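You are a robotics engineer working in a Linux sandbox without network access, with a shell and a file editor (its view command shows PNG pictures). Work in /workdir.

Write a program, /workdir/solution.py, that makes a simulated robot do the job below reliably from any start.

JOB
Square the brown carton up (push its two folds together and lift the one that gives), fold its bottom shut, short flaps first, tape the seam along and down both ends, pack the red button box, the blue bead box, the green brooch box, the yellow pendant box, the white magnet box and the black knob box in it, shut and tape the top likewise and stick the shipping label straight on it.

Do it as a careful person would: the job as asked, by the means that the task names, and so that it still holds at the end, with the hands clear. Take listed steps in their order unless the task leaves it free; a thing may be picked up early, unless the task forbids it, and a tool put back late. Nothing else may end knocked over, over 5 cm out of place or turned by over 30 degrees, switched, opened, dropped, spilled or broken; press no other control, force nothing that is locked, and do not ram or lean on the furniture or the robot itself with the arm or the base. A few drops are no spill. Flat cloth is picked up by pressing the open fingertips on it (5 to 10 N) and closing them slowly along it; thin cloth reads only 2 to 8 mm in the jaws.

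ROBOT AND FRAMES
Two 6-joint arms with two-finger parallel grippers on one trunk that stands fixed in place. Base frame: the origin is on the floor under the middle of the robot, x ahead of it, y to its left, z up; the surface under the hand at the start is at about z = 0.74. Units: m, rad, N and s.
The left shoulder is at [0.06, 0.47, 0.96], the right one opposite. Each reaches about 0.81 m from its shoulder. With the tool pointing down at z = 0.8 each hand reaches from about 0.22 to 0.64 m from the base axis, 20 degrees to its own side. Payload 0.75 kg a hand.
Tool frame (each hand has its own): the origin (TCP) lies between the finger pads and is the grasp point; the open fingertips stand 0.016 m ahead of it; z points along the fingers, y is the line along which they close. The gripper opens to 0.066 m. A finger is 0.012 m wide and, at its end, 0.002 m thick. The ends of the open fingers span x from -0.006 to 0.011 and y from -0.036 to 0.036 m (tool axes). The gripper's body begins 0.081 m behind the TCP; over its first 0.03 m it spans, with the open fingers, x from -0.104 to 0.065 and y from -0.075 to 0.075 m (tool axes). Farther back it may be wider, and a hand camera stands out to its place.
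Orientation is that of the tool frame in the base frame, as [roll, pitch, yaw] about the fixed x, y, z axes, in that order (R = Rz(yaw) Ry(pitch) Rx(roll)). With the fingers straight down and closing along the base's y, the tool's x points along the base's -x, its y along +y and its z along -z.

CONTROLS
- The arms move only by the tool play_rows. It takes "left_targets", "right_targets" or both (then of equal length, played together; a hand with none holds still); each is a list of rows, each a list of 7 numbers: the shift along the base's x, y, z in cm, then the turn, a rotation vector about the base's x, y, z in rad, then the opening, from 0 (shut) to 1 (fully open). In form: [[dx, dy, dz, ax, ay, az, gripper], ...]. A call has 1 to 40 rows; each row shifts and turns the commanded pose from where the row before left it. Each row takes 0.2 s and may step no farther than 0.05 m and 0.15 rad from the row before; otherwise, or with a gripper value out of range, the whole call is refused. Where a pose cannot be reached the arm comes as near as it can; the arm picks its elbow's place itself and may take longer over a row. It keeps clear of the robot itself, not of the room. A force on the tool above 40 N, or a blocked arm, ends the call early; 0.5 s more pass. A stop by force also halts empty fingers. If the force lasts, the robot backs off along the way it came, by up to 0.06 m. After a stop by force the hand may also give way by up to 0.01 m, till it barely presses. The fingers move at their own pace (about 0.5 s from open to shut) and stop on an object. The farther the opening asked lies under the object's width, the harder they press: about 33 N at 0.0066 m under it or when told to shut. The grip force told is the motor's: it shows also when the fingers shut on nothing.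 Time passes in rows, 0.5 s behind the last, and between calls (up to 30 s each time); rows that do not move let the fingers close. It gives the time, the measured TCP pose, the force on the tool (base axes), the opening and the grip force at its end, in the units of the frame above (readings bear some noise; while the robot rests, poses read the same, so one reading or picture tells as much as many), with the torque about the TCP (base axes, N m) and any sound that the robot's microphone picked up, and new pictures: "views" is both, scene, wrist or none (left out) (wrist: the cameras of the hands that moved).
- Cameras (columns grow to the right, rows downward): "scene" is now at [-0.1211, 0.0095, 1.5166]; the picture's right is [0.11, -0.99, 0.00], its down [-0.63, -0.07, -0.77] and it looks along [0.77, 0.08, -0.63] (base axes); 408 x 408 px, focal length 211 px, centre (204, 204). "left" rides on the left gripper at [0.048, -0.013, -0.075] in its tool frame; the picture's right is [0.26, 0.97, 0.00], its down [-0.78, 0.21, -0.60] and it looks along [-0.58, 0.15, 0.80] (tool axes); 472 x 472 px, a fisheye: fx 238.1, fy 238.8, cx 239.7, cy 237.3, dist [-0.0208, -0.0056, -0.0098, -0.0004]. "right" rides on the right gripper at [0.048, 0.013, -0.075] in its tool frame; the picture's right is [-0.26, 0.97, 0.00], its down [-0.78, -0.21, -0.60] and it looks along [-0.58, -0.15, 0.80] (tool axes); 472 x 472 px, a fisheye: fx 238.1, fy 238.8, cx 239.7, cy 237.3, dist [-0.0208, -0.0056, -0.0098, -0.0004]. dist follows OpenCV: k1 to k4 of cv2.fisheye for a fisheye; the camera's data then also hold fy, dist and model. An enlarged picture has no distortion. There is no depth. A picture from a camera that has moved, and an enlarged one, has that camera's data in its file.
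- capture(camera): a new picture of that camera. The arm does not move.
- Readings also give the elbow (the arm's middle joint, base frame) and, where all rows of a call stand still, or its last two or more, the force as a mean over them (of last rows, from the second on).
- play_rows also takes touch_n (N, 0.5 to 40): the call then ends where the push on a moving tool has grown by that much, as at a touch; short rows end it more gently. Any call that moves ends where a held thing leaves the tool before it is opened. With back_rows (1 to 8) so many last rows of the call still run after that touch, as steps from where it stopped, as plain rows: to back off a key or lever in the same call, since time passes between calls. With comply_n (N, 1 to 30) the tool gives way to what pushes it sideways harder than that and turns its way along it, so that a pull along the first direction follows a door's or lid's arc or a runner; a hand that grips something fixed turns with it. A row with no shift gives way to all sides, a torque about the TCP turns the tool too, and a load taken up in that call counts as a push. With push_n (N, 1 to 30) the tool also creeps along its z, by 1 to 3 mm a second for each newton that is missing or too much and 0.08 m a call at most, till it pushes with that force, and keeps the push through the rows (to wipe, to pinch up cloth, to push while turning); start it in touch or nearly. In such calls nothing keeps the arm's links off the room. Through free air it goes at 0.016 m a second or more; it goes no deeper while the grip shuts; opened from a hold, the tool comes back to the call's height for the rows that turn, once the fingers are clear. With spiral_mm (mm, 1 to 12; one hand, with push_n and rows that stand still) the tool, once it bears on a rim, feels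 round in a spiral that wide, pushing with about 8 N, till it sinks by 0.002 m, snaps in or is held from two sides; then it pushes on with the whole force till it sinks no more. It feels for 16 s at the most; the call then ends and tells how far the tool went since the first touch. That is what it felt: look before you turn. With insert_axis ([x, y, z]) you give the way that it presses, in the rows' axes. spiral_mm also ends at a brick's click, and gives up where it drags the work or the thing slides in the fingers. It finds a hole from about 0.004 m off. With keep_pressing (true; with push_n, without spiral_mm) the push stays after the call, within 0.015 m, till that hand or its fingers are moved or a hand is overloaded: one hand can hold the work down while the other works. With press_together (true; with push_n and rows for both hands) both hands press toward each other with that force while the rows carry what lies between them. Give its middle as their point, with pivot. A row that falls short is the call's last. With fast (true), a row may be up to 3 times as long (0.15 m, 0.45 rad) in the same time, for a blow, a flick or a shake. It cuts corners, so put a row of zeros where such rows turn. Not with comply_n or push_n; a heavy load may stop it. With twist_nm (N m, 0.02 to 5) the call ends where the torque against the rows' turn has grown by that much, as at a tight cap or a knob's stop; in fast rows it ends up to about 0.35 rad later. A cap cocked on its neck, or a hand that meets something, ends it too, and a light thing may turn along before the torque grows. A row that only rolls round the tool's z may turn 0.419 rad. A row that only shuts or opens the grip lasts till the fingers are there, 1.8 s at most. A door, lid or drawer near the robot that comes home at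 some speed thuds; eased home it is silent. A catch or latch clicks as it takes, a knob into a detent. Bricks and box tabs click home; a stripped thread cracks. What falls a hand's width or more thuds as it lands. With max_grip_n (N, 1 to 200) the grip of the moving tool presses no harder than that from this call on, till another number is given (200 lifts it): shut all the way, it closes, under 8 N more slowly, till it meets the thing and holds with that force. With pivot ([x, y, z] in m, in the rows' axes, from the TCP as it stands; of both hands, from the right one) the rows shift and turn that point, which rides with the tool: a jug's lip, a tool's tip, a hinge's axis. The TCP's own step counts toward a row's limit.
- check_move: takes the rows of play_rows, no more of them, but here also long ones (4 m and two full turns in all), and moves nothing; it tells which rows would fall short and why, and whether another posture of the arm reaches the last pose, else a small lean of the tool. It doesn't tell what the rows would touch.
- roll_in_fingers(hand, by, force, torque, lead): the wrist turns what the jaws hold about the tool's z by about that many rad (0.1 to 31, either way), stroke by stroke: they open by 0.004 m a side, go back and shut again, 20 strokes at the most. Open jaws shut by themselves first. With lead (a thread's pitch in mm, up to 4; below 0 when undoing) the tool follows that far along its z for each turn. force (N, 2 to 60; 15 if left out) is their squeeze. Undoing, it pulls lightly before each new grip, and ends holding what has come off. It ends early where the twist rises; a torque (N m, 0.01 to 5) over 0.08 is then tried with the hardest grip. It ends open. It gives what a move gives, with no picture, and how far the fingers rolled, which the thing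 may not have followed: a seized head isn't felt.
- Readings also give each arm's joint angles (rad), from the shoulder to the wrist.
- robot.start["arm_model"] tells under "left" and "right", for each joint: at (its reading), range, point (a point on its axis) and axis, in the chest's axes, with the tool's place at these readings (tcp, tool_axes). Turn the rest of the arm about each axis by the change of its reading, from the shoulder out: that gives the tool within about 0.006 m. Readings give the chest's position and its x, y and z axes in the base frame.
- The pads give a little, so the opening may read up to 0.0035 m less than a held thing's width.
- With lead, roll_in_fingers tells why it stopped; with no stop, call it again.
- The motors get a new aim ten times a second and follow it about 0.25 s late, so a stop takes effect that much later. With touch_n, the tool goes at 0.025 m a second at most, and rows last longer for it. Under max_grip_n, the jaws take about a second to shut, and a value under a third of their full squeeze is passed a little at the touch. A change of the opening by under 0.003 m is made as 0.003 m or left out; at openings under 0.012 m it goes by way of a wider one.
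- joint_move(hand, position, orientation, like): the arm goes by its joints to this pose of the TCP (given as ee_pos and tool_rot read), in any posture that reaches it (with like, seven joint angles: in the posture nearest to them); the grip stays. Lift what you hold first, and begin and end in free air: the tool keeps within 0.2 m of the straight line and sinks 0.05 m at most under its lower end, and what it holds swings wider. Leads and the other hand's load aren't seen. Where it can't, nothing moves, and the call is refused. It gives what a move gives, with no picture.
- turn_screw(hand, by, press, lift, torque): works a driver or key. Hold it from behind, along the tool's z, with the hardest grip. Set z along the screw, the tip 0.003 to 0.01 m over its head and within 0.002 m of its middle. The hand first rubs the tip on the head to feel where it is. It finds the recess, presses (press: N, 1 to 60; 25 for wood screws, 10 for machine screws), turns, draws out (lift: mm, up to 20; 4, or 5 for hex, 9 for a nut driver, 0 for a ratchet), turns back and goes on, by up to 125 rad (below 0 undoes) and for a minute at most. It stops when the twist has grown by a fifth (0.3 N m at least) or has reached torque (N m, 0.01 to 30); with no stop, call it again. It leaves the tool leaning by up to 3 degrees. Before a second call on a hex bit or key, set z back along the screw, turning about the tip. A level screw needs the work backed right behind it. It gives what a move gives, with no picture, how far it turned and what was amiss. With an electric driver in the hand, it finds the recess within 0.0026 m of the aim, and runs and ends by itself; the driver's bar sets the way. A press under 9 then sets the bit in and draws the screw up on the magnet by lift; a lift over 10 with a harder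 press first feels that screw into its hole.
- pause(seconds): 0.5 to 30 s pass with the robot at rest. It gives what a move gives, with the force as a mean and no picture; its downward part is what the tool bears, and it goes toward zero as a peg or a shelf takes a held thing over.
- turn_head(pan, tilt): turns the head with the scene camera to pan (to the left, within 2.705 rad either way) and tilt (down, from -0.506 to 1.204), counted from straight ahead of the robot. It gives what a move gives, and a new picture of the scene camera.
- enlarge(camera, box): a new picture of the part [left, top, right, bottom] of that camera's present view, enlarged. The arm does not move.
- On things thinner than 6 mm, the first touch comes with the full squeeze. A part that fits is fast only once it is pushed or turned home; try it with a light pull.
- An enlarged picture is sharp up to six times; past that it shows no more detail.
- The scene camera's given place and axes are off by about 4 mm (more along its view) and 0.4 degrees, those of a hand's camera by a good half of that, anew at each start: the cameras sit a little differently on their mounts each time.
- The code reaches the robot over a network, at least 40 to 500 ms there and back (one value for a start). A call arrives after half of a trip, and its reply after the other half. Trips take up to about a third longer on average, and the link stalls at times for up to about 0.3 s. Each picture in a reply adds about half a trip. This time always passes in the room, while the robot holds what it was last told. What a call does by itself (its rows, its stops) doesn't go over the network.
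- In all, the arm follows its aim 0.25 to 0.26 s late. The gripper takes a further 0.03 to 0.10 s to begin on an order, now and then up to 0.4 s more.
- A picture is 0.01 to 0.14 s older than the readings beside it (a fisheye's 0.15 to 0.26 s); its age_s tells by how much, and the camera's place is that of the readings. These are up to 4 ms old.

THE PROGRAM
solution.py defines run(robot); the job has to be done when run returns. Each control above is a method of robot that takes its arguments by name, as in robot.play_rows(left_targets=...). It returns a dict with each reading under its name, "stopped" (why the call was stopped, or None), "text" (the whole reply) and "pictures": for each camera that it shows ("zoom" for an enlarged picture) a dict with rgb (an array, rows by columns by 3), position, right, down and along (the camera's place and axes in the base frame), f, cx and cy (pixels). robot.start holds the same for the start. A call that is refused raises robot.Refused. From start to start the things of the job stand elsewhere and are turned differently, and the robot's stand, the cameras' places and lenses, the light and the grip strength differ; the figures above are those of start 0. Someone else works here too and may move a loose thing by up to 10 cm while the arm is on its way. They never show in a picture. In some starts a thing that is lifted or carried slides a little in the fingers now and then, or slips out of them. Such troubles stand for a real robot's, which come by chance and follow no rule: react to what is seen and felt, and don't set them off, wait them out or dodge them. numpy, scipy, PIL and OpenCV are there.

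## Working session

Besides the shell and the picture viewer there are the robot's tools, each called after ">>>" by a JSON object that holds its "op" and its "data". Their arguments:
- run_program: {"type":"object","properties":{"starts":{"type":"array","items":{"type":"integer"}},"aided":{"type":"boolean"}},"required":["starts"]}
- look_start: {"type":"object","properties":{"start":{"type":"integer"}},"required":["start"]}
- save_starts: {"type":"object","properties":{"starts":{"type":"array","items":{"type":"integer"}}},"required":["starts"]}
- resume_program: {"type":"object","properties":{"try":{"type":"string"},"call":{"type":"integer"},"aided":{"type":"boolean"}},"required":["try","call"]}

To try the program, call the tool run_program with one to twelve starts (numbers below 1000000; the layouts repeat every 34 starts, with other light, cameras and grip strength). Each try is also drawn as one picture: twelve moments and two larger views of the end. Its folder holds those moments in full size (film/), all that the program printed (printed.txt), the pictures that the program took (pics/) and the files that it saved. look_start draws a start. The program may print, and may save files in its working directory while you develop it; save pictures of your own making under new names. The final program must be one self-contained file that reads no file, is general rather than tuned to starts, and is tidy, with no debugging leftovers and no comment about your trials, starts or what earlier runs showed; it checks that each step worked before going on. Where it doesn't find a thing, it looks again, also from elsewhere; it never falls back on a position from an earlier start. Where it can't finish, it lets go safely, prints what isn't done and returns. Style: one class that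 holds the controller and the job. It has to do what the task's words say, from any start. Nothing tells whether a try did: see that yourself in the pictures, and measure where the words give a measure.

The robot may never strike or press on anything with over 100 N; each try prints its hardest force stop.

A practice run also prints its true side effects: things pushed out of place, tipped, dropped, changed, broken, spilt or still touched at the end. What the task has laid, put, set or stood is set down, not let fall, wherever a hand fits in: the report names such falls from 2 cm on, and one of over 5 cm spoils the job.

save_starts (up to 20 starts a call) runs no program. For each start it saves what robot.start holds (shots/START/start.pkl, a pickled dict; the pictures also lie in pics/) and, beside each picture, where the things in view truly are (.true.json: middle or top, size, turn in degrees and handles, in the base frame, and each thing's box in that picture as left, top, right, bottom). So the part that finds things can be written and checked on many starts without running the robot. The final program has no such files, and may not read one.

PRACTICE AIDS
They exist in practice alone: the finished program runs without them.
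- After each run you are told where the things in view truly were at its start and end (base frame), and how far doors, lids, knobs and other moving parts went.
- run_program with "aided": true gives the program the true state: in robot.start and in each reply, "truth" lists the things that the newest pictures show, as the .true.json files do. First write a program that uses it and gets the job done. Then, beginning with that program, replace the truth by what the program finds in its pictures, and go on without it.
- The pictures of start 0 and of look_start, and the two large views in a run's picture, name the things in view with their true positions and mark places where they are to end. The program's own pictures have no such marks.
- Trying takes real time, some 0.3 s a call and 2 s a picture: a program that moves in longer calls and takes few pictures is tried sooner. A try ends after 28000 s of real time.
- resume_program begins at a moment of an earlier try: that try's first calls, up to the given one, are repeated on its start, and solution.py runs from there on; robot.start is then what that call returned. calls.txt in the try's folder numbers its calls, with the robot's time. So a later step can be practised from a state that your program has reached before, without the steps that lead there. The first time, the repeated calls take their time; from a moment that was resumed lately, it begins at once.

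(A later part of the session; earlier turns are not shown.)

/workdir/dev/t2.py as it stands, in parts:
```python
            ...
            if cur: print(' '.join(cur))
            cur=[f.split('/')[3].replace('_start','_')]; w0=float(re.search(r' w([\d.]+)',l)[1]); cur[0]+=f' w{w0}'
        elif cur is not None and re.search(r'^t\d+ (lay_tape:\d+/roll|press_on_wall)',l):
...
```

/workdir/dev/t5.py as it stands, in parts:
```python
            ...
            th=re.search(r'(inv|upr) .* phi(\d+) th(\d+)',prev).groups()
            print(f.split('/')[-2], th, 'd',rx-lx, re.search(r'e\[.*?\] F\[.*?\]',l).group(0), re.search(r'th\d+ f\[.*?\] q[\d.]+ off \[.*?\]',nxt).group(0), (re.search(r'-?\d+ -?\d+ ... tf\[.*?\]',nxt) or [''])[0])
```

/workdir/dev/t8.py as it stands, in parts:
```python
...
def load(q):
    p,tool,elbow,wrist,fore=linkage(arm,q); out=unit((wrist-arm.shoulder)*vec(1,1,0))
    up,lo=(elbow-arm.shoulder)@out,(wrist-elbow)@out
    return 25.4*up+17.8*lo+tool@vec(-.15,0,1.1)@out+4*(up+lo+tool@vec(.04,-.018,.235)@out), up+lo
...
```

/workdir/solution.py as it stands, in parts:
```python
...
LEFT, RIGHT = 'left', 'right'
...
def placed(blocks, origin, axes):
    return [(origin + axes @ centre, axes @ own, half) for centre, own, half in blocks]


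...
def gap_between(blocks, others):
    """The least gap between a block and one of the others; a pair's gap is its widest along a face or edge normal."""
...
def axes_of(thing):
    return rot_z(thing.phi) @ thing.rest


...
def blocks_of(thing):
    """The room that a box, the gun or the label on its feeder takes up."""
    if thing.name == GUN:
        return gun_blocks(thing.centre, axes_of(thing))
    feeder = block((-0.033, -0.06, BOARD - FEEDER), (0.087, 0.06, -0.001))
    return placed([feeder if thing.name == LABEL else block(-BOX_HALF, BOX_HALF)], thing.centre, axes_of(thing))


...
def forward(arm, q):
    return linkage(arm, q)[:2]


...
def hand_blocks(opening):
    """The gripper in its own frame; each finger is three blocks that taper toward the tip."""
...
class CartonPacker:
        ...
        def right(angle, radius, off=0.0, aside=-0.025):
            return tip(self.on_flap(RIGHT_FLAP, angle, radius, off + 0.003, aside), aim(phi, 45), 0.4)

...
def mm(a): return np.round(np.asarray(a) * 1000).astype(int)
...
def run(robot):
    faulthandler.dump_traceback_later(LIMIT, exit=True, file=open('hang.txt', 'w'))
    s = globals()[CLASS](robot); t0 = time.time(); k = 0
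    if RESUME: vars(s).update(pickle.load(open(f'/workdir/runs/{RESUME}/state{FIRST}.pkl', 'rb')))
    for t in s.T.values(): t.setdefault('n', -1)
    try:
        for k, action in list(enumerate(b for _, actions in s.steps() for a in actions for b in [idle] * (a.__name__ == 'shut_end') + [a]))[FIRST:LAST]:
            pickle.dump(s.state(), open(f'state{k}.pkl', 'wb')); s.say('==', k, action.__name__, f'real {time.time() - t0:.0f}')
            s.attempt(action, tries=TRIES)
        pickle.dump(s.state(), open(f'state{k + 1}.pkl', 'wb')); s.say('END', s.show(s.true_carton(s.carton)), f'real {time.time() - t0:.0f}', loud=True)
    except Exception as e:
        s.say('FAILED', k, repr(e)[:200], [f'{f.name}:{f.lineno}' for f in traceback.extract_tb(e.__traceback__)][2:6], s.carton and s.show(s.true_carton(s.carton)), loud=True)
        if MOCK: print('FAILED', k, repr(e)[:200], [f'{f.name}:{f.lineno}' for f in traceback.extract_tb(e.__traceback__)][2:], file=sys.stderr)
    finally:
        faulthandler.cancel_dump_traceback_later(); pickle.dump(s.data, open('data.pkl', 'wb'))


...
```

>>> {"op": "run_program", "data": {"starts": [214,217,222,227,231,232,224,243], "aided": true}}

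```text
start 214: the program ran to its end; ended at 1150 s after 539 calls; force stops 1, the hardest at 45 N; side effects: none; picture: runs/108_start214/film.png
truly, at the start (base frame, m): brown carton middle [0.434, 0.072, 0.742], turned -94.0 degrees; red button box middle [0.337, 0.368, 0.769], turned -85.0 degrees; brown carton inside top [0.392, 0.075, 0.818], turned -94.0 degrees; blue bead box middle [0.34, 0.274, 0.769], turned -92.0 degrees; green brooch box middle [0.427, 0.371, 0.769], turned -87.0 degrees; yellow pendant box middle [0.43, 0.277, 0.769], turned -85.0 degrees; white magnet box middle [0.517, 0.374, 0.769], turned -92.0 degrees; black knob box middle [0.52, 0.28, 0.769], turned -87.0 degrees; shipping label middle [0.449, -0.414, 0.827], turned -88.0 degrees; brown carton back bottom flap middle [0.338, -0.071, 0.751], turned to 0.0 degrees (shut 90.0, open 0.0); brown carton front bottom flap middle [0.348, 0.078, 0.742], turned to 0.0 degrees (shut 90.0, open 0.0); brown carton back wall middle [0.424, -0.077, 0.751], turned to 178.0 degrees (shut 90.0, open 0.0); brown carton left bottom flap middle [0.354, 0.108, 0.748], turned to 0.0 degrees (shut 90.0, open 0.0); brown carton left wall middle [0.436, 0.102, 0.748], turned to 2.0 degrees (shut 90.0, open 0.0); brown carton back top flap middle [0.51, -0.083, 0.751], turned to 0.0 degrees (shut 90.0, open 0.0); order board middle [0.429, 0.324, 0.746], turned -88.0 degrees
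truly, at the end (base frame, m): brown carton middle [0.47, 0.051, 0.79], turned -39.0 degrees; black knob box middle [0.397, -0.042, 0.76], turned -128.0 degrees; shipping label middle [0.406, -0.03, 0.84], turned -127.0 degrees; label feeder middle [0.476, -0.414, 0.789], turned -88.0 degrees; order board middle [0.429, 0.324, 0.746], turned -88.0 degrees; tape board middle [0.453, -0.342, 0.746], turned -88.0 degrees
truly, parts that move: brown carton back bottom flap turns from 90 (shut) to 0 (open) degrees: 0 at the start, -1.6 to 90.3 on the way, 90 at the end; brown carton front bottom flap turns from 90 (shut) to 0 (open) degrees: 0 at the start, -0.2 to 90.3 on the way, 90 at the end; brown carton back wall turns from 90 (shut) to 0 (open) degrees: 178 at the start, 45 to 178 on the way, 91.5 at the end; brown carton left bottom flap turns from 90 (shut) to 0 (open) degrees: 0 at the start, 0 to 106.6 on the way, 89.7 at the end; brown carton left wall turns from 90 (shut) to 0 (open) degrees: 2 at the start, 2 to 135 on the way, 88.5 at the end; brown carton back top flap turns from 90 (shut) to 0 (open) degrees: 0 at the start, -71.9 to 90.3 on the way, 90.3 at the end; brown carton left top flap turns from 90 (shut) to 0 (open) degrees: 0 at the start, 0 to 108 on the way, 90 at the end; brown carton front top flap turns from 90 (shut) to 0 (open) degrees: 0 at the start, -70.2 to 90.3 on the way, 90.3 at the end
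t418 MISPLACE 0 [ 442 -269  781] fit 1.0
t633 RETRY the white magnet box is not in the hand ['pack_box:1916', 'fetch_box:1885']
t852 SLIDE room -13
t863 STOP slide_gun_clear:1524/arrive stopped in row 2 (right hand): the force on the tool passed its limit at 45 N (the reading [0.41 0.34 2.18 0.01 0.67 0.16]
t863 RETRY stopped in row 2 (right hand): the force on the tool passed its limit at 45 N (the reading ['lay_tape:1694', 'fetch_gun:1544']
t888 SLIDE room -13
t1149 FAILED 25 error("OpenCV(4.12.0) /io/opencv/modules/imgproc/src/imgwarp.cpp:1713: error: (-215:Assertion failed) dst.cols < SHRT_MAX && dst.rows < SHRT_MAX && src.cols < SHRT_MAX && src.rows < SHRT_MAX in functi ['inspect:2307', 'end_picture:2304', 'colours_at:619'] upr [418 -11] phi141 th91 f[90 90 90 90] tilt-1 age99

start 217: the program ran to its end; ended at 1053 s after 503 calls; force stops 0; side effects: none; picture: runs/108_start217/film.png
truly, at the start (base frame, m): brown carton middle [0.387, 0.061, 0.742], turned -72.0 degrees; red button box middle [0.388, 0.477, 0.769], turned -176.0 degrees; brown carton inside top [0.347, 0.048, 0.818], turned -72.0 degrees; blue bead box middle [0.294, 0.475, 0.769], turned 177.0 degrees; green brooch box middle [0.389, 0.387, 0.769], turned -178.0 degrees; yellow pendant box middle [0.295, 0.385, 0.769], turned -176.0 degrees; white magnet box middle [0.391, 0.297, 0.769], turned 177.0 degrees; black knob box middle [0.297, 0.295, 0.769], turned -178.0 degrees; shipping label middle [0.396, -0.475, 0.827], turned -94.0 degrees; brown carton left bottom flap middle [0.299, 0.065, 0.748], turned to 0.0 degrees (shut 90.0, open 0.0); brown carton front bottom flap middle [0.305, 0.035, 0.742], turned to 0.0 degrees (shut 90.0, open 0.0); brown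 carton left wall middle [0.378, 0.09, 0.748], turned to 2.0 degrees (shut 90.0, open 0.0); brown carton back bottom flap middle [0.35, -0.108, 0.751], turned to 0.0 degrees (shut 90.0, open 0.0); brown carton back wall middle [0.432, -0.082, 0.751], turned to 178.0 degrees (shut 90.0, open 0.0); brown carton left top flap middle [0.457, 0.115, 0.748], turned to 0.0 degrees (shut 90.0, open 0.0); brown carton front top flap middle [0.469, 0.087, 0.742], turned to 0.0 degrees (shut 90.0, open 0.0)
truly, at the end (base frame, m): brown carton middle [0.469, 0.044, 0.79], turned -39.0 degrees; black knob box middle [0.399, -0.045, 0.76], turned 141.0 degrees; shipping label middle [0.406, -0.033, 0.84], turned -127.0 degrees; label feeder middle [0.422, -0.477, 0.789], turned -94.0 degrees; order board middle [0.342, 0.386, 0.746], turned -179.0 degrees; tape board middle [0.406, -0.404, 0.746], turned -94.0 degrees; red tape gun middle [0.414, -0.331, 0.781], turned -4.0 degrees
truly, parts that move: brown carton left bottom flap turns from 90 (shut) to 0 (open) degrees: 0 at the start, 0 to 108.8 on the way, 89.7 at the end; brown carton front bottom flap turns from 90 (shut) to 0 (open) degrees: 0 at the start, -0.1 to 90.3 on the way, 90 at the end; brown carton left wall turns from 90 (shut) to 0 (open) degrees: 2 at the start, 2 to 135 on the way, 88.2 at the end; brown carton back bottom flap turns from 90 (shut) to 0 (open) degrees: 0 at the start, -1.7 to 90.3 on the way, 90 at the end; brown carton back wall turns from 90 (shut) to 0 (open) degrees: 178 at the start, 45 to 178 on the way, 91.8 at the end; brown carton left top flap turns from 90 (shut) to 0 (open) degrees: 0 at the start, 0 to 105.9 on the way, 89.9 at the end; brown carton front top flap turns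 from 90 (shut) to 0 (open) degrees: 0 at the start, -67.5 to 90.3 on the way, 90.2 at the end; brown carton back top flap turns from 90 (shut) to 0 (open) degrees: 0 at the start, -69 to 90.3 on the way, 90.3 at the end
t442 MISPLACE 0 [ 407 -329  781] fit 1.0
t816 SLIDE room -11
t1052 FAILED 25 error("OpenCV(4.12.0) /io/opencv/modules/imgproc/src/imgwarp.cpp:1713: error: (-215:Assertion failed) dst.cols < SHRT_MAX && dst.rows < SHRT_MAX && src.cols < SHRT_MAX && src.rows < SHRT_MAX in functi ['inspect:2307', 'end_picture:2304', 'colours_at:619'] upr [420 -15] phi141 th92 f[90 90 90 90] tilt-1 age99

start 222: the program ran to its end; ended at 1182 s after 551 calls; force stops 4, the hardest at 51 N; side effects: none; picture: runs/108_start222/film.png
truly, at the start (base frame, m): brown carton middle [0.39, -0.022, 0.742], turned -69.0 degrees; red button box middle [0.359, 0.305, 0.769], turned -88.0 degrees; brown carton inside top [0.351, -0.037, 0.818], turned -69.0 degrees; blue bead box middle [0.357, 0.211, 0.769], turned -95.0 degrees; green brooch box middle [0.449, 0.304, 0.769], turned -90.0 degrees; yellow pendant box middle [0.447, 0.21, 0.769], turned -88.0 degrees; white magnet box middle [0.538, 0.302, 0.769], turned -95.0 degrees; black knob box middle [0.537, 0.208, 0.769], turned -90.0 degrees; shipping label middle [0.449, -0.525, 0.827], turned -85.0 degrees; brown carton left bottom flap middle [0.302, -0.023, 0.748], turned to 0.0 degrees (shut 90.0, open 0.0); brown carton left wall middle [0.38, 0.006, 0.748], turned to 2.0 degrees (shut 90.0, open 0.0); brown carton front bottom flap middle [0.31, -0.053, 0.742], turned to 0.0 degrees (shut 90.0, open 0.0); brown carton back bottom flap middle [0.363, -0.193, 0.751], turned to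 0.0 degrees (shut 90.0, open 0.0); brown carton back wall middle [0.443, -0.162, 0.751], turned to 178.0 degrees (shut 90.0, open 0.0); brown carton left top flap middle [0.457, 0.035, 0.748], turned to 0.0 degrees (shut 90.0, open 0.0); brown carton front top flap middle [0.471, 0.008, 0.742], turned to 0.0 degrees (shut 90.0, open 0.0)
truly, at the end (base frame, m): brown carton middle [0.474, 0.04, 0.79], turned -40.0 degrees; black knob box middle [0.402, -0.048, 0.76], turned -129.0 degrees; shipping label middle [0.411, -0.037, 0.84], turned -128.0 degrees; label feeder middle [0.478, -0.523, 0.789], turned -85.0 degrees; tape board middle [0.448, -0.453, 0.746], turned -85.0 degrees; red tape gun middle [0.444, -0.384, 0.781], turned -2.0 degrees
truly, parts that move: brown carton left bottom flap turns from 90 (shut) to 0 (open) degrees: 0 at the start, 0 to 108.6 on the way, 89.7 at the end; brown carton left wall turns from 90 (shut) to 0 (open) degrees: 2 at the start, 2 to 135 on the way, 88.4 at the end; brown carton front bottom flap turns from 90 (shut) to 0 (open) degrees: 0 at the start, -1.5 to 90.3 on the way, 90 at the end; brown carton back bottom flap turns from 90 (shut) to 0 (open) degrees: 0 at the start, -1.7 to 90.3 on the way, 90 at the end; brown carton back wall turns from 90 (shut) to 0 (open) degrees: 178 at the start, 45 to 178 on the way, 91.6 at the end; brown carton left top flap turns from 90 (shut) to 0 (open) degrees: 0 at the start, 0 to 108.8 on the way, 90 at the end; brown carton front top flap turns from 90 (shut) to 0 (open) degrees: 0 at the start, -68.8 to 90.3 on the way, 90.2 at the end; brown carton back top flap turns from 90 (shut) to 0 (open) degrees: 0 at the start, -72.6 to 90.3 on the way, 90.3 at the end
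t435 MISPLACE 1 [ 436 -381  781] fit 1.0
t802 SLIDE room -24
t812 STOP slide_gun_clear:1524/arrive stopped in row 5 (right hand): the force on the tool passed its limit at 40 N (the reading [ 0.02  0.28  2.29 -0.05  0.63 -0.16]
t812 RETRY stopped in row 5 (right hand): the force on the tool passed its limit at 40 N (the reading ['lay_tape:1694', 'fetch_gun:1544']
t838 SLIDE room -25
t848 STOP slide_gun_clear:1524/arrive stopped in row 2 (right hand): the force on the tool passed its limit at 50 N (the reading [ 0.02  0.28  2.29 -0.06  0.62 -0.16]
t848 RETRY stopped in row 2 (right hand): the force on the tool passed its limit at 50 N (the reading ['lay_tape:1694', 'fetch_gun:1544']
t874 SLIDE room -25
t884 STOP slide_gun_clear:1524/arrive stopped in row 2 (right hand): the force on the tool passed its limit at 48 N (the reading [ 0.02  0.28  2.29 -0.05  0.62 -0.17]
t884 RETRY stopped in row 2 (right hand): the force on the tool passed its limit at 48 N (the reading ['lay_tape:1694', 'fetch_gun:1544']
t910 SLIDE room -25
t921 STOP slide_gun_clear:1524/arrive stopped in row 2 (right hand): the force on the tool passed its limit at 51 N (the reading [ 0.02  0.29  2.29 -0.05  0.62 -0.16]
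t921 RETRY stopped in row 2 (right hand): the force on the tool passed its limit at 51 N (the reading ['lay_tape:1694', 'fetch_gun:1544']
t947 SLIDE room -25
t1181 FAILED 25 error("OpenCV(4.12.0) /io/opencv/modules/imgproc/src/imgwarp.cpp:1713: error: (-215:Assertion failed) dst.cols < SHRT_MAX && dst.rows < SHRT_MAX && src.cols < SHRT_MAX && src.rows < SHRT_MAX in functi ['inspect:2307', 'end_picture:2304', 'colours_at:619'] upr [421 -16] phi140 th90 f[90 90 90 90] tilt-1 age99

start 227: the program ran to its end; ended at 1200 s after 578 calls; force stops 0; side effects: none; picture: runs/108_start227/film.png
truly, at the start (base frame, m): brown carton middle [0.401, 0.131, 0.742], turned -103.0 degrees; red button box middle [0.363, 0.422, 0.769], turned -84.0 degrees; brown carton inside top [0.36, 0.141, 0.818], turned -103.0 degrees; blue bead box middle [0.368, 0.328, 0.769], turned -91.0 degrees; green brooch box middle [0.453, 0.427, 0.769], turned -86.0 degrees; yellow pendant box middle [0.458, 0.333, 0.769], turned -84.0 degrees; white magnet box middle [0.543, 0.432, 0.769], turned -91.0 degrees; black knob box middle [0.548, 0.338, 0.769], turned -86.0 degrees; shipping label middle [0.469, -0.362, 0.827], turned -90.0 degrees; brown carton back bottom flap middle [0.283, 0.005, 0.751], turned to 0.0 degrees (shut 90.0, open 0.0); brown carton back wall middle [0.367, -0.015, 0.751], turned to 178.0 degrees (shut 90.0, open 0.0); brown carton front bottom flap middle [0.317, 0.151, 0.742], turned to 0.0 degrees (shut 90.0, open 0.0); brown carton left bottom flap middle [0.328, 0.179, 0.748], turned to 0.0 degrees (shut 90.0, open 0.0); brown carton left wall middle [0.408, 0.16, 0.748], turned to 2.0 degrees (shut 90.0, open 0.0); brown carton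 back top flap middle [0.451, -0.035, 0.751], turned to 0.0 degrees (shut 90.0, open 0.0); brown carton front top flap middle [0.485, 0.111, 0.742], turned to 0.0 degrees (shut 90.0, open 0.0)
truly, at the end (base frame, m): brown carton middle [0.464, 0.047, 0.79], turned -40.0 degrees; black knob box middle [0.395, -0.04, 0.76], turned -129.0 degrees; shipping label middle [0.4, -0.029, 0.84], turned -127.0 degrees; order board middle [0.456, 0.387, 0.746], turned -89.0 degrees; label feeder middle [0.495, -0.362, 0.789], turned -90.0 degrees
truly, parts that move: brown carton back bottom flap turns from 90 (shut) to 0 (open) degrees: 0 at the start, -1.6 to 90.3 on the way, 90 at the end; brown carton back wall turns from 90 (shut) to 0 (open) degrees: 178 at the start, 45 to 178 on the way, 91.7 at the end; brown carton front bottom flap turns from 90 (shut) to 0 (open) degrees: 0 at the start, -1.5 to 90.3 on the way, 90 at the end; brown carton left bottom flap turns from 90 (shut) to 0 (open) degrees: 0 at the start, 0 to 112.2 on the way, 89.7 at the end; brown carton left wall turns from 90 (shut) to 0 (open) degrees: 2 at the start, 2 to 135 on the way, 88.3 at the end; brown carton back top flap turns from 90 (shut) to 0 (open) degrees: 0 at the start, -71.3 to 90.3 on the way, 90.3 at the end; brown carton front top flap turns from 90 (shut) to 0 (open) degrees: 0 at the start, -72 to 90.3 on the way, 90.2 at the end; brown carton left top flap turns from 90 (shut) to 0 (open) degrees: 0 at the start, 0 to 108.6 on the way, 90 at the end
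t614 MISPLACE 0 [ 478 -215  781] fit 1.0
t980 SLIDE room -13
t1200 FAILED 25 error("OpenCV(4.12.0) /io/opencv/modules/imgproc/src/imgwarp.cpp:1713: error: (-215:Assertion failed) dst.cols < SHRT_MAX && dst.rows < SHRT_MAX && src.cols < SHRT_MAX && src.rows < SHRT_MAX in functi ['inspect:2307', 'end_picture:2304', 'colours_at:619'] upr [420 -11] phi140 th91 f[90 90 90 90] tilt-1 age99

start 231: the program ran to its end; ended at 1177 s after 563 calls; force stops 1, the hardest at 41 N; side effects: none; picture: runs/108_start231/film.png
truly, at the start (base frame, m): red button box middle [0.358, 0.467, 0.769], turned -83.0 degrees; brown carton inside top [0.377, 0.174, 0.818], turned -82.0 degrees; blue bead box middle [0.365, 0.373, 0.769], turned -90.0 degrees; green brooch box middle [0.448, 0.473, 0.769], turned -85.0 degrees; yellow pendant box middle [0.455, 0.379, 0.769], turned -83.0 degrees; white magnet box middle [0.538, 0.479, 0.769], turned -90.0 degrees; black knob box middle [0.544, 0.386, 0.769], turned -85.0 degrees; shipping label middle [0.433, -0.317, 0.827], turned -88.0 degrees; brown carton back bottom flap middle [0.353, 0.019, 0.751], turned to 0.0 degrees (shut 90.0, open 0.0); brown carton back wall middle [0.439, 0.031, 0.751], turned to 178.0 degrees (shut 90.0, open 0.0); brown carton front bottom flap middle [0.334, 0.168, 0.742], turned to 0.0 degrees (shut 90.0, open 0.0); brown carton left bottom flap middle [0.333, 0.198, 0.748], turned to 0.0 degrees (shut 90.0, open 0.0); red tape gun middle [0.431, -0.169, 0.781], turned 2.0 degrees; brown carton left wall middle [0.415, 0.209, 0.748], turned to 2.0 degrees (shut 90.0, open 0.0); brown carton back top flap middle [0.524, 0.042, 0.751], turned to 0.0 degrees (shut 90.0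, open 0.0); brown carton front top flap middle [0.505, 0.19, 0.742], turned to 0.0 degrees (shut 90.0, open 0.0)
truly, at the end (base frame, m): brown carton middle [0.461, 0.086, 0.79], turned -39.0 degrees; black knob box middle [0.387, -0.007, 0.76], turned -128.0 degrees; shipping label middle [0.398, 0.005, 0.84], turned -128.0 degrees; order board middle [0.451, 0.426, 0.746], turned -86.0 degrees; label feeder middle [0.46, -0.316, 0.789], turned -88.0 degrees
truly, parts that move: brown carton back bottom flap turns from 90 (shut) to 0 (open) degrees: 0 at the start, -1.7 to 90.3 on the way, 90 at the end; brown carton back wall turns from 90 (shut) to 0 (open) degrees: 178 at the start, 45 to 178 on the way, 91.9 at the end; brown carton front bottom flap turns from 90 (shut) to 0 (open) degrees: 0 at the start, 0 to 90.3 on the way, 90 at the end; brown carton left bottom flap turns from 90 (shut) to 0 (open) degrees: 0 at the start, 0 to 109.3 on the way, 89.7 at the end; brown carton left wall turns from 90 (shut) to 0 (open) degrees: 2 at the start, 2 to 135 on the way, 88.1 at the end; brown carton back top flap turns from 90 (shut) to 0 (open) degrees: 0 at the start, -62.9 to 90.3 on the way, 90.3 at the end; brown carton front top flap turns from 90 (shut) to 0 (open) degrees: 0 at the start, -71.4 to 90.3 on the way, 90.2 at the end; brown carton left top flap turns from 90 (shut) to 0 (open) degrees: 0 at the start, 0 to 108 on the way, 90 at the end
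t295 RETRY the long flaps do not fold ['shut_end:1485']
t509 MISPLACE 1 [ 432 -168  781] fit 1.0
t895 SLIDE room -28
t901 STOP slide_gun_clear:1524/arrive stopped in row 2 (right hand): the force on the tool passed its limit at 41 N (the reading [ 0.73  0.35  2.25 -0.65  0.31 -1.98]
t901 RETRY stopped in row 2 (right hand): the force on the tool passed its limit at 41 N (the reading ['lay_tape:1694', 'fetch_gun:1544']
t928 SLIDE room -28
t1176 FAILED 25 error("OpenCV(4.12.0) /io/opencv/modules/imgproc/src/imgwarp.cpp:1713: error: (-215:Assertion failed) dst.cols < SHRT_MAX && dst.rows < SHRT_MAX && src.cols < SHRT_MAX && src.rows < SHRT_MAX in functi ['inspect:2307', 'end_picture:2304', 'colours_at:619'] upr [416  27] phi141 th92 f[90 90 90 90] tilt-1 age99

start 232: the program ran to its end; ended at 1275 s after 560 calls; force stops 3, the hardest at 50 N; side effects: none; picture: runs/108_start232/film.png
truly, at the start (base frame, m): brown carton middle [0.439, 0.154, 0.742], turned -80.0 degrees; red button box middle [0.372, 0.448, 0.769], turned -87.0 degrees; brown carton inside top [0.397, 0.147, 0.818], turned -80.0 degrees; blue bead box middle [0.372, 0.354, 0.769], turned -94.0 degrees; green brooch box middle [0.462, 0.448, 0.769], turned -89.0 degrees; yellow pendant box middle [0.462, 0.354, 0.769], turned -87.0 degrees; white magnet box middle [0.552, 0.447, 0.769], turned -94.0 degrees; black knob box middle [0.552, 0.353, 0.769], turned -89.0 degrees; shipping label middle [0.436, -0.341, 0.827], turned -89.0 degrees; brown carton back bottom flap middle [0.381, -0.009, 0.751], turned to 0.0 degrees (shut 90.0, open 0.0); brown carton front bottom flap middle [0.354, 0.139, 0.742], turned to 0.0 degrees (shut 90.0, open 0.0); brown carton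 left bottom flap middle [0.352, 0.169, 0.748], turned to 0.0 degrees (shut 90.0, open 0.0); brown carton back wall middle [0.466, 0.007, 0.751], turned to 178.0 degrees (shut 90.0, open 0.0); brown carton left wall middle [0.433, 0.184, 0.748], turned to 2.0 degrees (shut 90.0, open 0.0); brown carton back top flap middle [0.551, 0.022, 0.751], turned to 0.0 degrees (shut 90.0, open 0.0); order board middle [0.462, 0.401, 0.746], turned -90.0 degrees
truly, at the end (base frame, m): brown carton middle [0.467, 0.06, 0.79], turned -40.0 degrees; black knob box middle [0.394, -0.028, 0.76], turned -130.0 degrees; shipping label middle [0.403, -0.017, 0.84], turned -127.0 degrees; order board middle [0.462, 0.401, 0.746], turned -90.0 degrees; label feeder middle [0.464, -0.341, 0.789], turned -89.0 degrees
truly, parts that move: brown carton back bottom flap turns from 90 (shut) to 0 (open) degrees: 0 at the start, -1.6 to 90.3 on the way, 90 at the end; brown carton front bottom flap turns from 90 (shut) to 0 (open) degrees: 0 at the start, -0.1 to 90.3 on the way, 90 at the end; brown carton left bottom flap turns from 90 (shut) to 0 (open) degrees: 0 at the start, 0 to 108.4 on the way, 89.7 at the end; brown carton back wall turns from 90 (shut) to 0 (open) degrees: 178 at the start, 45 to 178 on the way, 91.7 at the end; brown carton left wall turns from 90 (shut) to 0 (open) degrees: 2 at the start, 2 to 135 on the way, 88.3 at the end; brown carton back top flap turns from 90 (shut) to 0 (open) degrees: 0 at the start, -70.8 to 90.3 on the way, 90.3 at the end; brown carton left top flap turns from 90 (shut) to 0 (open) degrees: 0 at the start, 0 to 109.2 on the way, 90 at the end; brown carton front top flap turns from 90 (shut) to 0 (open) degrees: 0 at the start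, -66.2 to 90.3 on the way, 90.3 at the end
t474 MISPLACE 1 [ 433 -196  781] fit 1.0
t580 AGAIN red button box 1
t901 STOP fetch_gun:1541/approach stopped in row 22 (right hand): the force on the tool passed its limit at 40 N (the readin [ 0.69  0.15  2.35 -1.17  0.28 -1.55]
t901 RETRY stopped in row 22 (right hand): the force on the tool passed its limit at 40 N (the readin ['lay_tape:1694', 'fetch_gun:1541']
t931 SLIDE room -26
t937 STOP slide_gun_clear:1524/arrive stopped in row 2 (right hand): the force on the tool passed its limit at 45 N (the reading [ 0.69  0.32  2.3  -0.67  0.25 -1.98]
t937 RETRY stopped in row 2 (right hand): the force on the tool passed its limit at 45 N (the reading ['lay_tape:1694', 'fetch_gun:1544']
t967 SLIDE room -26
t974 STOP slide_gun_clear:1524/arrive stopped in row 2 (right hand): the force on the tool passed its limit at 50 N (the reading [ 0.69  0.32  2.3  -0.7   0.24 -1.96]
t974 RETRY stopped in row 2 (right hand): the force on the tool passed its limit at 50 N (the reading ['lay_tape:1694', 'fetch_gun:1544']
t1004 SLIDE room -27
t1273 FAILED 25 error("OpenCV(4.12.0) /io/opencv/modules/imgproc/src/imgwarp.cpp:1713: error: (-215:Assertion failed) dst.cols < SHRT_MAX && dst.rows < SHRT_MAX && src.cols < SHRT_MAX && src.rows < SHRT_MAX in functi ['inspect:2307', 'end_picture:2304', 'colours_at:619'] upr [416  -1] phi140 th90 f[90 90 90 90] tilt-1 age99

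start 224: the program ran to its end; ended at 1165 s after 493 calls; force stops 0; side effects: none; picture: runs/108_start224/film.png
truly, at the start (base frame, m): red button box middle [0.438, 0.283, 0.769], turned -81.0 degrees; brown carton inside top [0.421, -0.019, 0.818], turned -92.0 degrees; blue bead box middle [0.449, 0.189, 0.769], turned -88.0 degrees; green brooch box middle [0.528, 0.292, 0.769], turned -83.0 degrees; yellow pendant box middle [0.538, 0.199, 0.769], turned -81.0 degrees; white magnet box middle [0.617, 0.302, 0.769], turned -88.0 degrees; black knob box middle [0.628, 0.209, 0.769], turned -83.0 degrees; shipping label middle [0.566, -0.523, 0.827], turned -92.0 degrees; brown carton back bottom flap middle [0.372, -0.168, 0.751], turned to 0.0 degrees (shut 90.0, open 0.0); brown carton back wall middle [0.459, -0.17, 0.751], turned to 178.0 degrees (shut 90.0, open 0.0); brown carton front bottom flap middle [0.377, -0.018, 0.742], turned to 0.0 degrees (shut 90.0, open 0.0); brown carton left bottom flap middle [0.382, 0.012, 0.748], turned to 0.0 degrees (shut 90.0, open 0.0); brown carton left wall middle [0.464, 0.009, 0.748], turned to 2.0 degrees (shut 90.0, open 0.0); brown carton back top flap middle [0.545, -0.173, 0.751], turned to 0.0 degrees (shut 90.0, open 0.0); brown carton front top flap middle [0.55, -0.023, 0.742], turned to 0.0 degrees (shut 90.0, open 0.0); brown carton left top flap middle [0.547, 0.007, 0.748], turned to 0.0 degrees (shut 90.0, open 0.0)
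truly, at the end (base frame, m): brown carton middle [0.47, 0.041, 0.79], turned -39.0 degrees; black knob box middle [0.402, -0.045, 0.76], turned 140.0 degrees; shipping label middle [0.407, -0.038, 0.84], turned -128.0 degrees
truly, parts that move: brown carton back bottom flap turns from 90 (shut) to 0 (open) degrees: 0 at the start, -1.8 to 90.3 on the way, 90 at the end; brown carton back wall turns from 90 (shut) to 0 (open) degrees: 178 at the start, 45 to 178 on the way, 91.4 at the end; brown carton front bottom flap turns from 90 (shut) to 0 (open) degrees: 0 at the start, -1.1 to 90.3 on the way, 90 at the end; brown carton left bottom flap turns from 90 (shut) to 0 (open) degrees: 0 at the start, 0 to 106.5 on the way, 89.7 at the end; brown carton left wall turns from 90 (shut) to 0 (open) degrees: 2 at the start, 2 to 135 on the way, 88.6 at the end; brown carton back top flap turns from 90 (shut) to 0 (open) degrees: 0 at the start, -75.6 to 90.3 on the way, 90.3 at the end; brown carton front top flap turns from 90 (shut) to 0 (open) degrees: 0 at the start, -66 to 90.3 on the way, 90.2 at the end; brown carton left top flap turns from 90 (shut) to 0 (open) degrees: 0 at the start, -1.4 to 103.4 on the way, 90 at the end
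t474 MISPLACE 2 [ 575 -373  781] fit 1.0
t900 SLIDE room -18
t1163 FAILED 25 error("OpenCV(4.12.0) /io/opencv/modules/imgproc/src/imgwarp.cpp:1713: error: (-215:Assertion failed) dst.cols < SHRT_MAX && dst.rows < SHRT_MAX && src.cols < SHRT_MAX && src.rows < SHRT_MAX in functi ['inspect:2307', 'end_picture:2304', 'colours_at:619'] upr [421 -15] phi141 th92 f[90 90 90 90] tilt-1 age99

start 243: the program ran to its end; ended at 1029 s after 484 calls; force stops 5, the hardest at 57 N; side effects: none; picture: runs/108_start243/film.png
truly, at the start (base frame, m): brown carton middle [0.427, 0.058, 0.742], turned -77.0 degrees; red button box middle [0.347, 0.351, 0.769], turned -88.0 degrees; brown carton inside top [0.386, 0.049, 0.818], turned -77.0 degrees; blue bead box middle [0.345, 0.257, 0.769], turned -95.0 degrees; green brooch box middle [0.437, 0.349, 0.769], turned -90.0 degrees; yellow pendant box middle [0.435, 0.255, 0.769], turned -88.0 degrees; white magnet box middle [0.527, 0.347, 0.769], turned -95.0 degrees; black knob box middle [0.525, 0.253, 0.769], turned -90.0 degrees; shipping label middle [0.428, -0.473, 0.827], turned -89.0 degrees; brown carton front bottom flap middle [0.343, 0.038, 0.742], turned to 0.0 degrees (shut 90.0, open 0.0); brown carton left bottom flap middle [0.34, 0.069, 0.748], turned to 0.0 degrees (shut 90.0, open 0.0); brown carton back bottom flap middle [0.378, -0.107, 0.751], turned to 0.0 degrees (shut 90.0, open 0.0); brown carton left wall middle [0.42, 0.088, 0.748], turned to 2.0 degrees (shut 90.0, open 0.0); brown carton back wall middle [0.462, -0.087, 0.751], turned to 178.0 degrees (shut 90.0, open 0.0); brown carton left top flap middle [0.5, 0.107, 0.748], turned to 0.0 degrees (shut 90.0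, open 0.0); brown carton front top flap middle [0.511, 0.079, 0.742], turned to 0.0 degrees (shut 90.0, open 0.0)
truly, at the end (base frame, m): brown carton middle [0.424, 0.061, 0.79], turned -29.0 degrees; blue bead box middle [0.469, -0.007, 0.764], turned -27.0 degrees; green brooch box middle [0.406, 0.025, 0.76], turned -29.0 degrees; black knob box middle [0.371, -0.043, 0.76], turned -119.0 degrees; shipping label middle [0.431, -0.474, 0.827], turned -89.0 degrees; brown carton back top flap middle [0.366, -0.05, 0.863], turned to 48.3 degrees (shut 90.0, open 0.0); red tape gun middle [0.452, -0.36, 0.781], turned 15.0 degrees; order board middle [0.436, 0.302, 0.746], turned -91.0 degrees; brown carton right top flap middle [0.447, -0.041, 0.835], turned to 88.1 degrees (shut 90.0, open 0.0); brown carton back wall middle [0.352, -0.075, 0.79], turned to 91.7 degrees (shut 90.0, open 0.0); brown carton front top flap middle [0.409, 0.035, 0.862], turned to 51.8 degrees (shut 90.0, open 0.0); brown carton right wall middle [0.481, -0.059, 0.79], turned to 88.3 degrees (shut 90.0, open 0.0); tape board middle [0.433, -0.401, 0.746], turned -89.0 degrees; brown carton left top flap middle [0.328, 0.028, 0.835], turned to 88.3 degrees (shut 90.0, open 0.0); label feeder middle [0.457, -0.473, 0.789], turned -89.0 degrees; brown carton left wall middle [0.295, 0.045, 0.79], turned to 88.3 degrees (shut 90.0, open 0.0)
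truly, parts that move: brown carton front bottom flap turns from 90 (shut) to 0 (open) degrees: 0 at the start, 0 to 90.3 on the way, 90 at the end; brown carton left bottom flap turns from 90 (shut) to 0 (open) degrees: 0 at the start, 0 to 108.8 on the way, 89.7 at the end; brown carton back bottom flap turns from 90 (shut) to 0 (open) degrees: 0 at the start, -1.6 to 90.3 on the way, 90 at the end; brown carton left wall turns from 90 (shut) to 0 (open) degrees: 2 at the start, 2 to 135 on the way, 88.3 at the end; brown carton back wall turns from 90 (shut) to 0 (open) degrees: 178 at the start, 45 to 178 on the way, 91.7 at the end; brown carton left top flap turns from 90 (shut) to 0 (open) degrees: 0 at the start, 0 to 106.5 on the way, 88.3 at the end; brown carton front top flap turns from 90 (shut) to 0 (open) degrees: 0 at the start, -72.5 to 90.3 on the way, 51.8 at the end; brown carton back top flap turns from 90 (shut) to 0 (open) degrees: 0 at the start, -75 to 90.3 on the way, 48.3 at the end
t467 MISPLACE 2 [ 428 -328  781] fit 1.0
t710 AGAIN black knob box 1
t860 SLIDE room -20
t870 STOP slide_gun_clear:1524/arrive stopped in row 5 (right hand): the force on the tool passed its limit at 54 N (the reading [0.2  0.23 2.3  0.06 0.67 0.04]
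t870 RETRY stopped in row 5 (right hand): the force on the tool passed its limit at 54 N (the reading ['lay_tape:1694', 'fetch_gun:1544']
t896 SLIDE room -20
t906 STOP slide_gun_clear:1524/arrive stopped in row 5 (right hand): the force on the tool passed its limit at 57 N (the reading [0.21 0.23 2.31 0.06 0.65 0.04]
t906 RETRY stopped in row 5 (right hand): the force on the tool passed its limit at 57 N (the reading ['lay_tape:1694', 'fetch_gun:1544']
t932 SLIDE room -20
t942 STOP slide_gun_clear:1524/arrive stopped in row 5 (right hand): the force on the tool passed its limit at 52 N (the reading [0.2  0.23 2.31 0.06 0.66 0.04]
t942 RETRY stopped in row 5 (right hand): the force on the tool passed its limit at 52 N (the reading ['lay_tape:1694', 'fetch_gun:1544']
t968 SLIDE room -20
t978 STOP slide_gun_clear:1524/arrive stopped in row 5 (right hand): the force on the tool passed its limit at 48 N (the reading [0.2  0.23 2.31 0.06 0.64 0.05]
t978 RETRY stopped in row 5 (right hand): the force on the tool passed its limit at 48 N (the reading ['lay_tape:1694', 'fetch_gun:1544']
t1004 SLIDE room -20
t1014 STOP slide_gun_clear:1524/arrive stopped in row 5 (right hand): the force on the tool passed its limit at 50 N (the reading [0.2  0.23 2.3  0.05 0.68 0.05]
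t1014 RETRY stopped in row 5 (right hand): the force on the tool passed its limit at 50 N (the reading ['lay_tape:1694', 'fetch_gun:1544']
t1029 FAILED 20 RuntimeError('stopped in row 5 (right hand): the force on the tool passed its limit at 50 N (the readings are from after the stop); the commanded pose is now the measured one') ['lay_tape:1694', 'fetch_gun:1544', 'slide_gun_clear:2299', 'slide_gun_clear:1524'] upr [388  -7] phi151 th92 f[48 88 52 88] tilt[0 0 1] age16
```

```bash
cd /workdir && cat > dev/x8.py <<'E'
import sys,pickle,glob,re; sys.path.insert(0,'/workdir')
from solution import *
for f in sorted(glob.glob('/workdir/runs/10[678]*/log.txt')):
    st=pickle.load(open(f.replace('log.txt','state3.pkl'),'rb')); L=st['label']; arm=st['arms'][RIGHT]; n=0; lines=open(f).readlines()
    for i,l in enumerate(lines):
        if 'STOP' in l and 'force on' in l and n<1:
            q=np.array(re.findall(r'\[([-\d. ]+)\]',l)[-1].split(),float)+arm.offset; p,R=forward(arm,q); A=axes_of(L); n+=1
            pp=np.array(re.search(r' r\[([-\d ]+)\]',lines[i-1])[1].split(),float)/1000; e=np.array(re.search(r' e\[([-\d ]+)\]',lines[i-1])[1].split(),float)/1000
            w=float(re.search(r' w([\d.]+)',lines[i-1])[1])/66
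            g=[int(mm(gap_between([b],blocks_of(L)))) for b in placed(hand_blocks(w),pp,R)]
            print(f.split('/')[3].replace('_start',':'),l.split()[2][:9],'tcp',mm((pp-L.centre)@A),'e',mm(e@A),'z',(R[:,2]@A).round(2),'x0',(R[:,0]@A)[0].round(1),re.search(r'F\[.*?\]',lines[i-1])[0],f'w{w:.1f} gap',min(g),np.argmin(g))
        elif '108' in f and re.search(r'slide_gun_clear:\d+/grip',l):
            pp=np.array(re.search(r' r\[([-\d ]+)\]',l)[1].split(),float)/1000; print('    ok',f.split('/')[3][-3:],mm((pp-L.centre)@axes_of(L)))
E
python3 dev/x8.py; python3 - <<'E'
import cv2,glob,os,numpy as np
n=lambda p:int(os.path.basename(p).split('_')[0])
a=cv2.imread('/workdir/runs/105_start243/pics/664_zoom.png'); b=cv2.imread('/workdir/runs/105_start243/pics/671_zoom.png')
c=cv2.imread(sorted(glob.glob('/workdir/runs/108_start243/pics/*right.png'),key=n)[-1])
cv2.imwrite('/workdir/v.png',np.hstack([cv2.resize(i,(400,400)) for i in (a,b,c)]))
E
```

```text
106:243 grip_gun: tcp [-52  73 -49] e [-12  -2   4] z [ 0.49 -0.03 -0.87] x0 0.9 F[ 2  0 -6] w0.7 gap 7 5
107:214 return_gu tcp [  6 102 -13] e [ 9 12 42] z [ 0.57  0.2  -0.8 ] x0 0.7 F[-1  2  2] w0.3 gap -4 7
107:217 return_gu tcp [-16  83   5] e [ 0  4 41] z [ 0.53  0.08 -0.84] x0 0.8 F[0 2 6] w0.3 gap 2 6
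107:222 return_gu tcp [-24  87 -20] e [11 15 35] z [ 0.58  0.15 -0.8 ] x0 0.8 F[-6  6  8] w0.3 gap -2 6
107:224 return_gu tcp [-32  88 -25] e [ 7 13 31] z [ 0.53  0.11 -0.84] x0 0.8 F[-1  2 -1] w0.3 gap 2 6
107:227 return_gu tcp [-14  67  19] e [27 -9 56] z [ 0.59  0.05 -0.81] x0 0.8 F[-2 -1  1] w0.3 gap 3 5
107:231 return_gu tcp [  4 100  -9] e [11 12 46] z [ 0.57  0.22 -0.79] x0 0.7 F[1 1 2] w0.3 gap -1 7
108:214 slide_gun tcp [-93  72 -48] e [0 4 7] z [-0.08 -0.01 -1.  ] x0 -1.0 F[-4  1  5] w0.6 gap 22 10
    ok 214 [-93  66 -58]
    ok 217 [-94  66 -55]
108:222 slide_gun tcp [-90  63 -44] e [ 0  0 11] z [-0.09 -0.01 -1.  ] x0 -1.0 F[-4  2  5] w0.6 gap 21 10
    ok 222 [-89  63 -56]
    ok 224 [-70  76 -56]
    ok 227 [-78  71 -56]
108:231 slide_gun tcp [-74  73 -49] e [0 1 6] z [ 0.34  0.06 -0.94] x0 0.9 F[-2 -2 -1] w0.6 gap 19 7
    ok 231 [-73  72 -54]
108:232 fetch_gun tcp [-48  72  13] e [ 2 -3  9] z [ 0.54  0.09 -0.84] x0 0.8 F[ 0 -1  0] w0.7 gap 1 5
    ok 232 [-70  73 -55]
108:243 slide_gun tcp [-88  69 -34] e [-2  1 21] z [-0.08 -0.02 -1.  ] x0 -1.0 F[-4  0 -2] w0.6 gap 18 10
```

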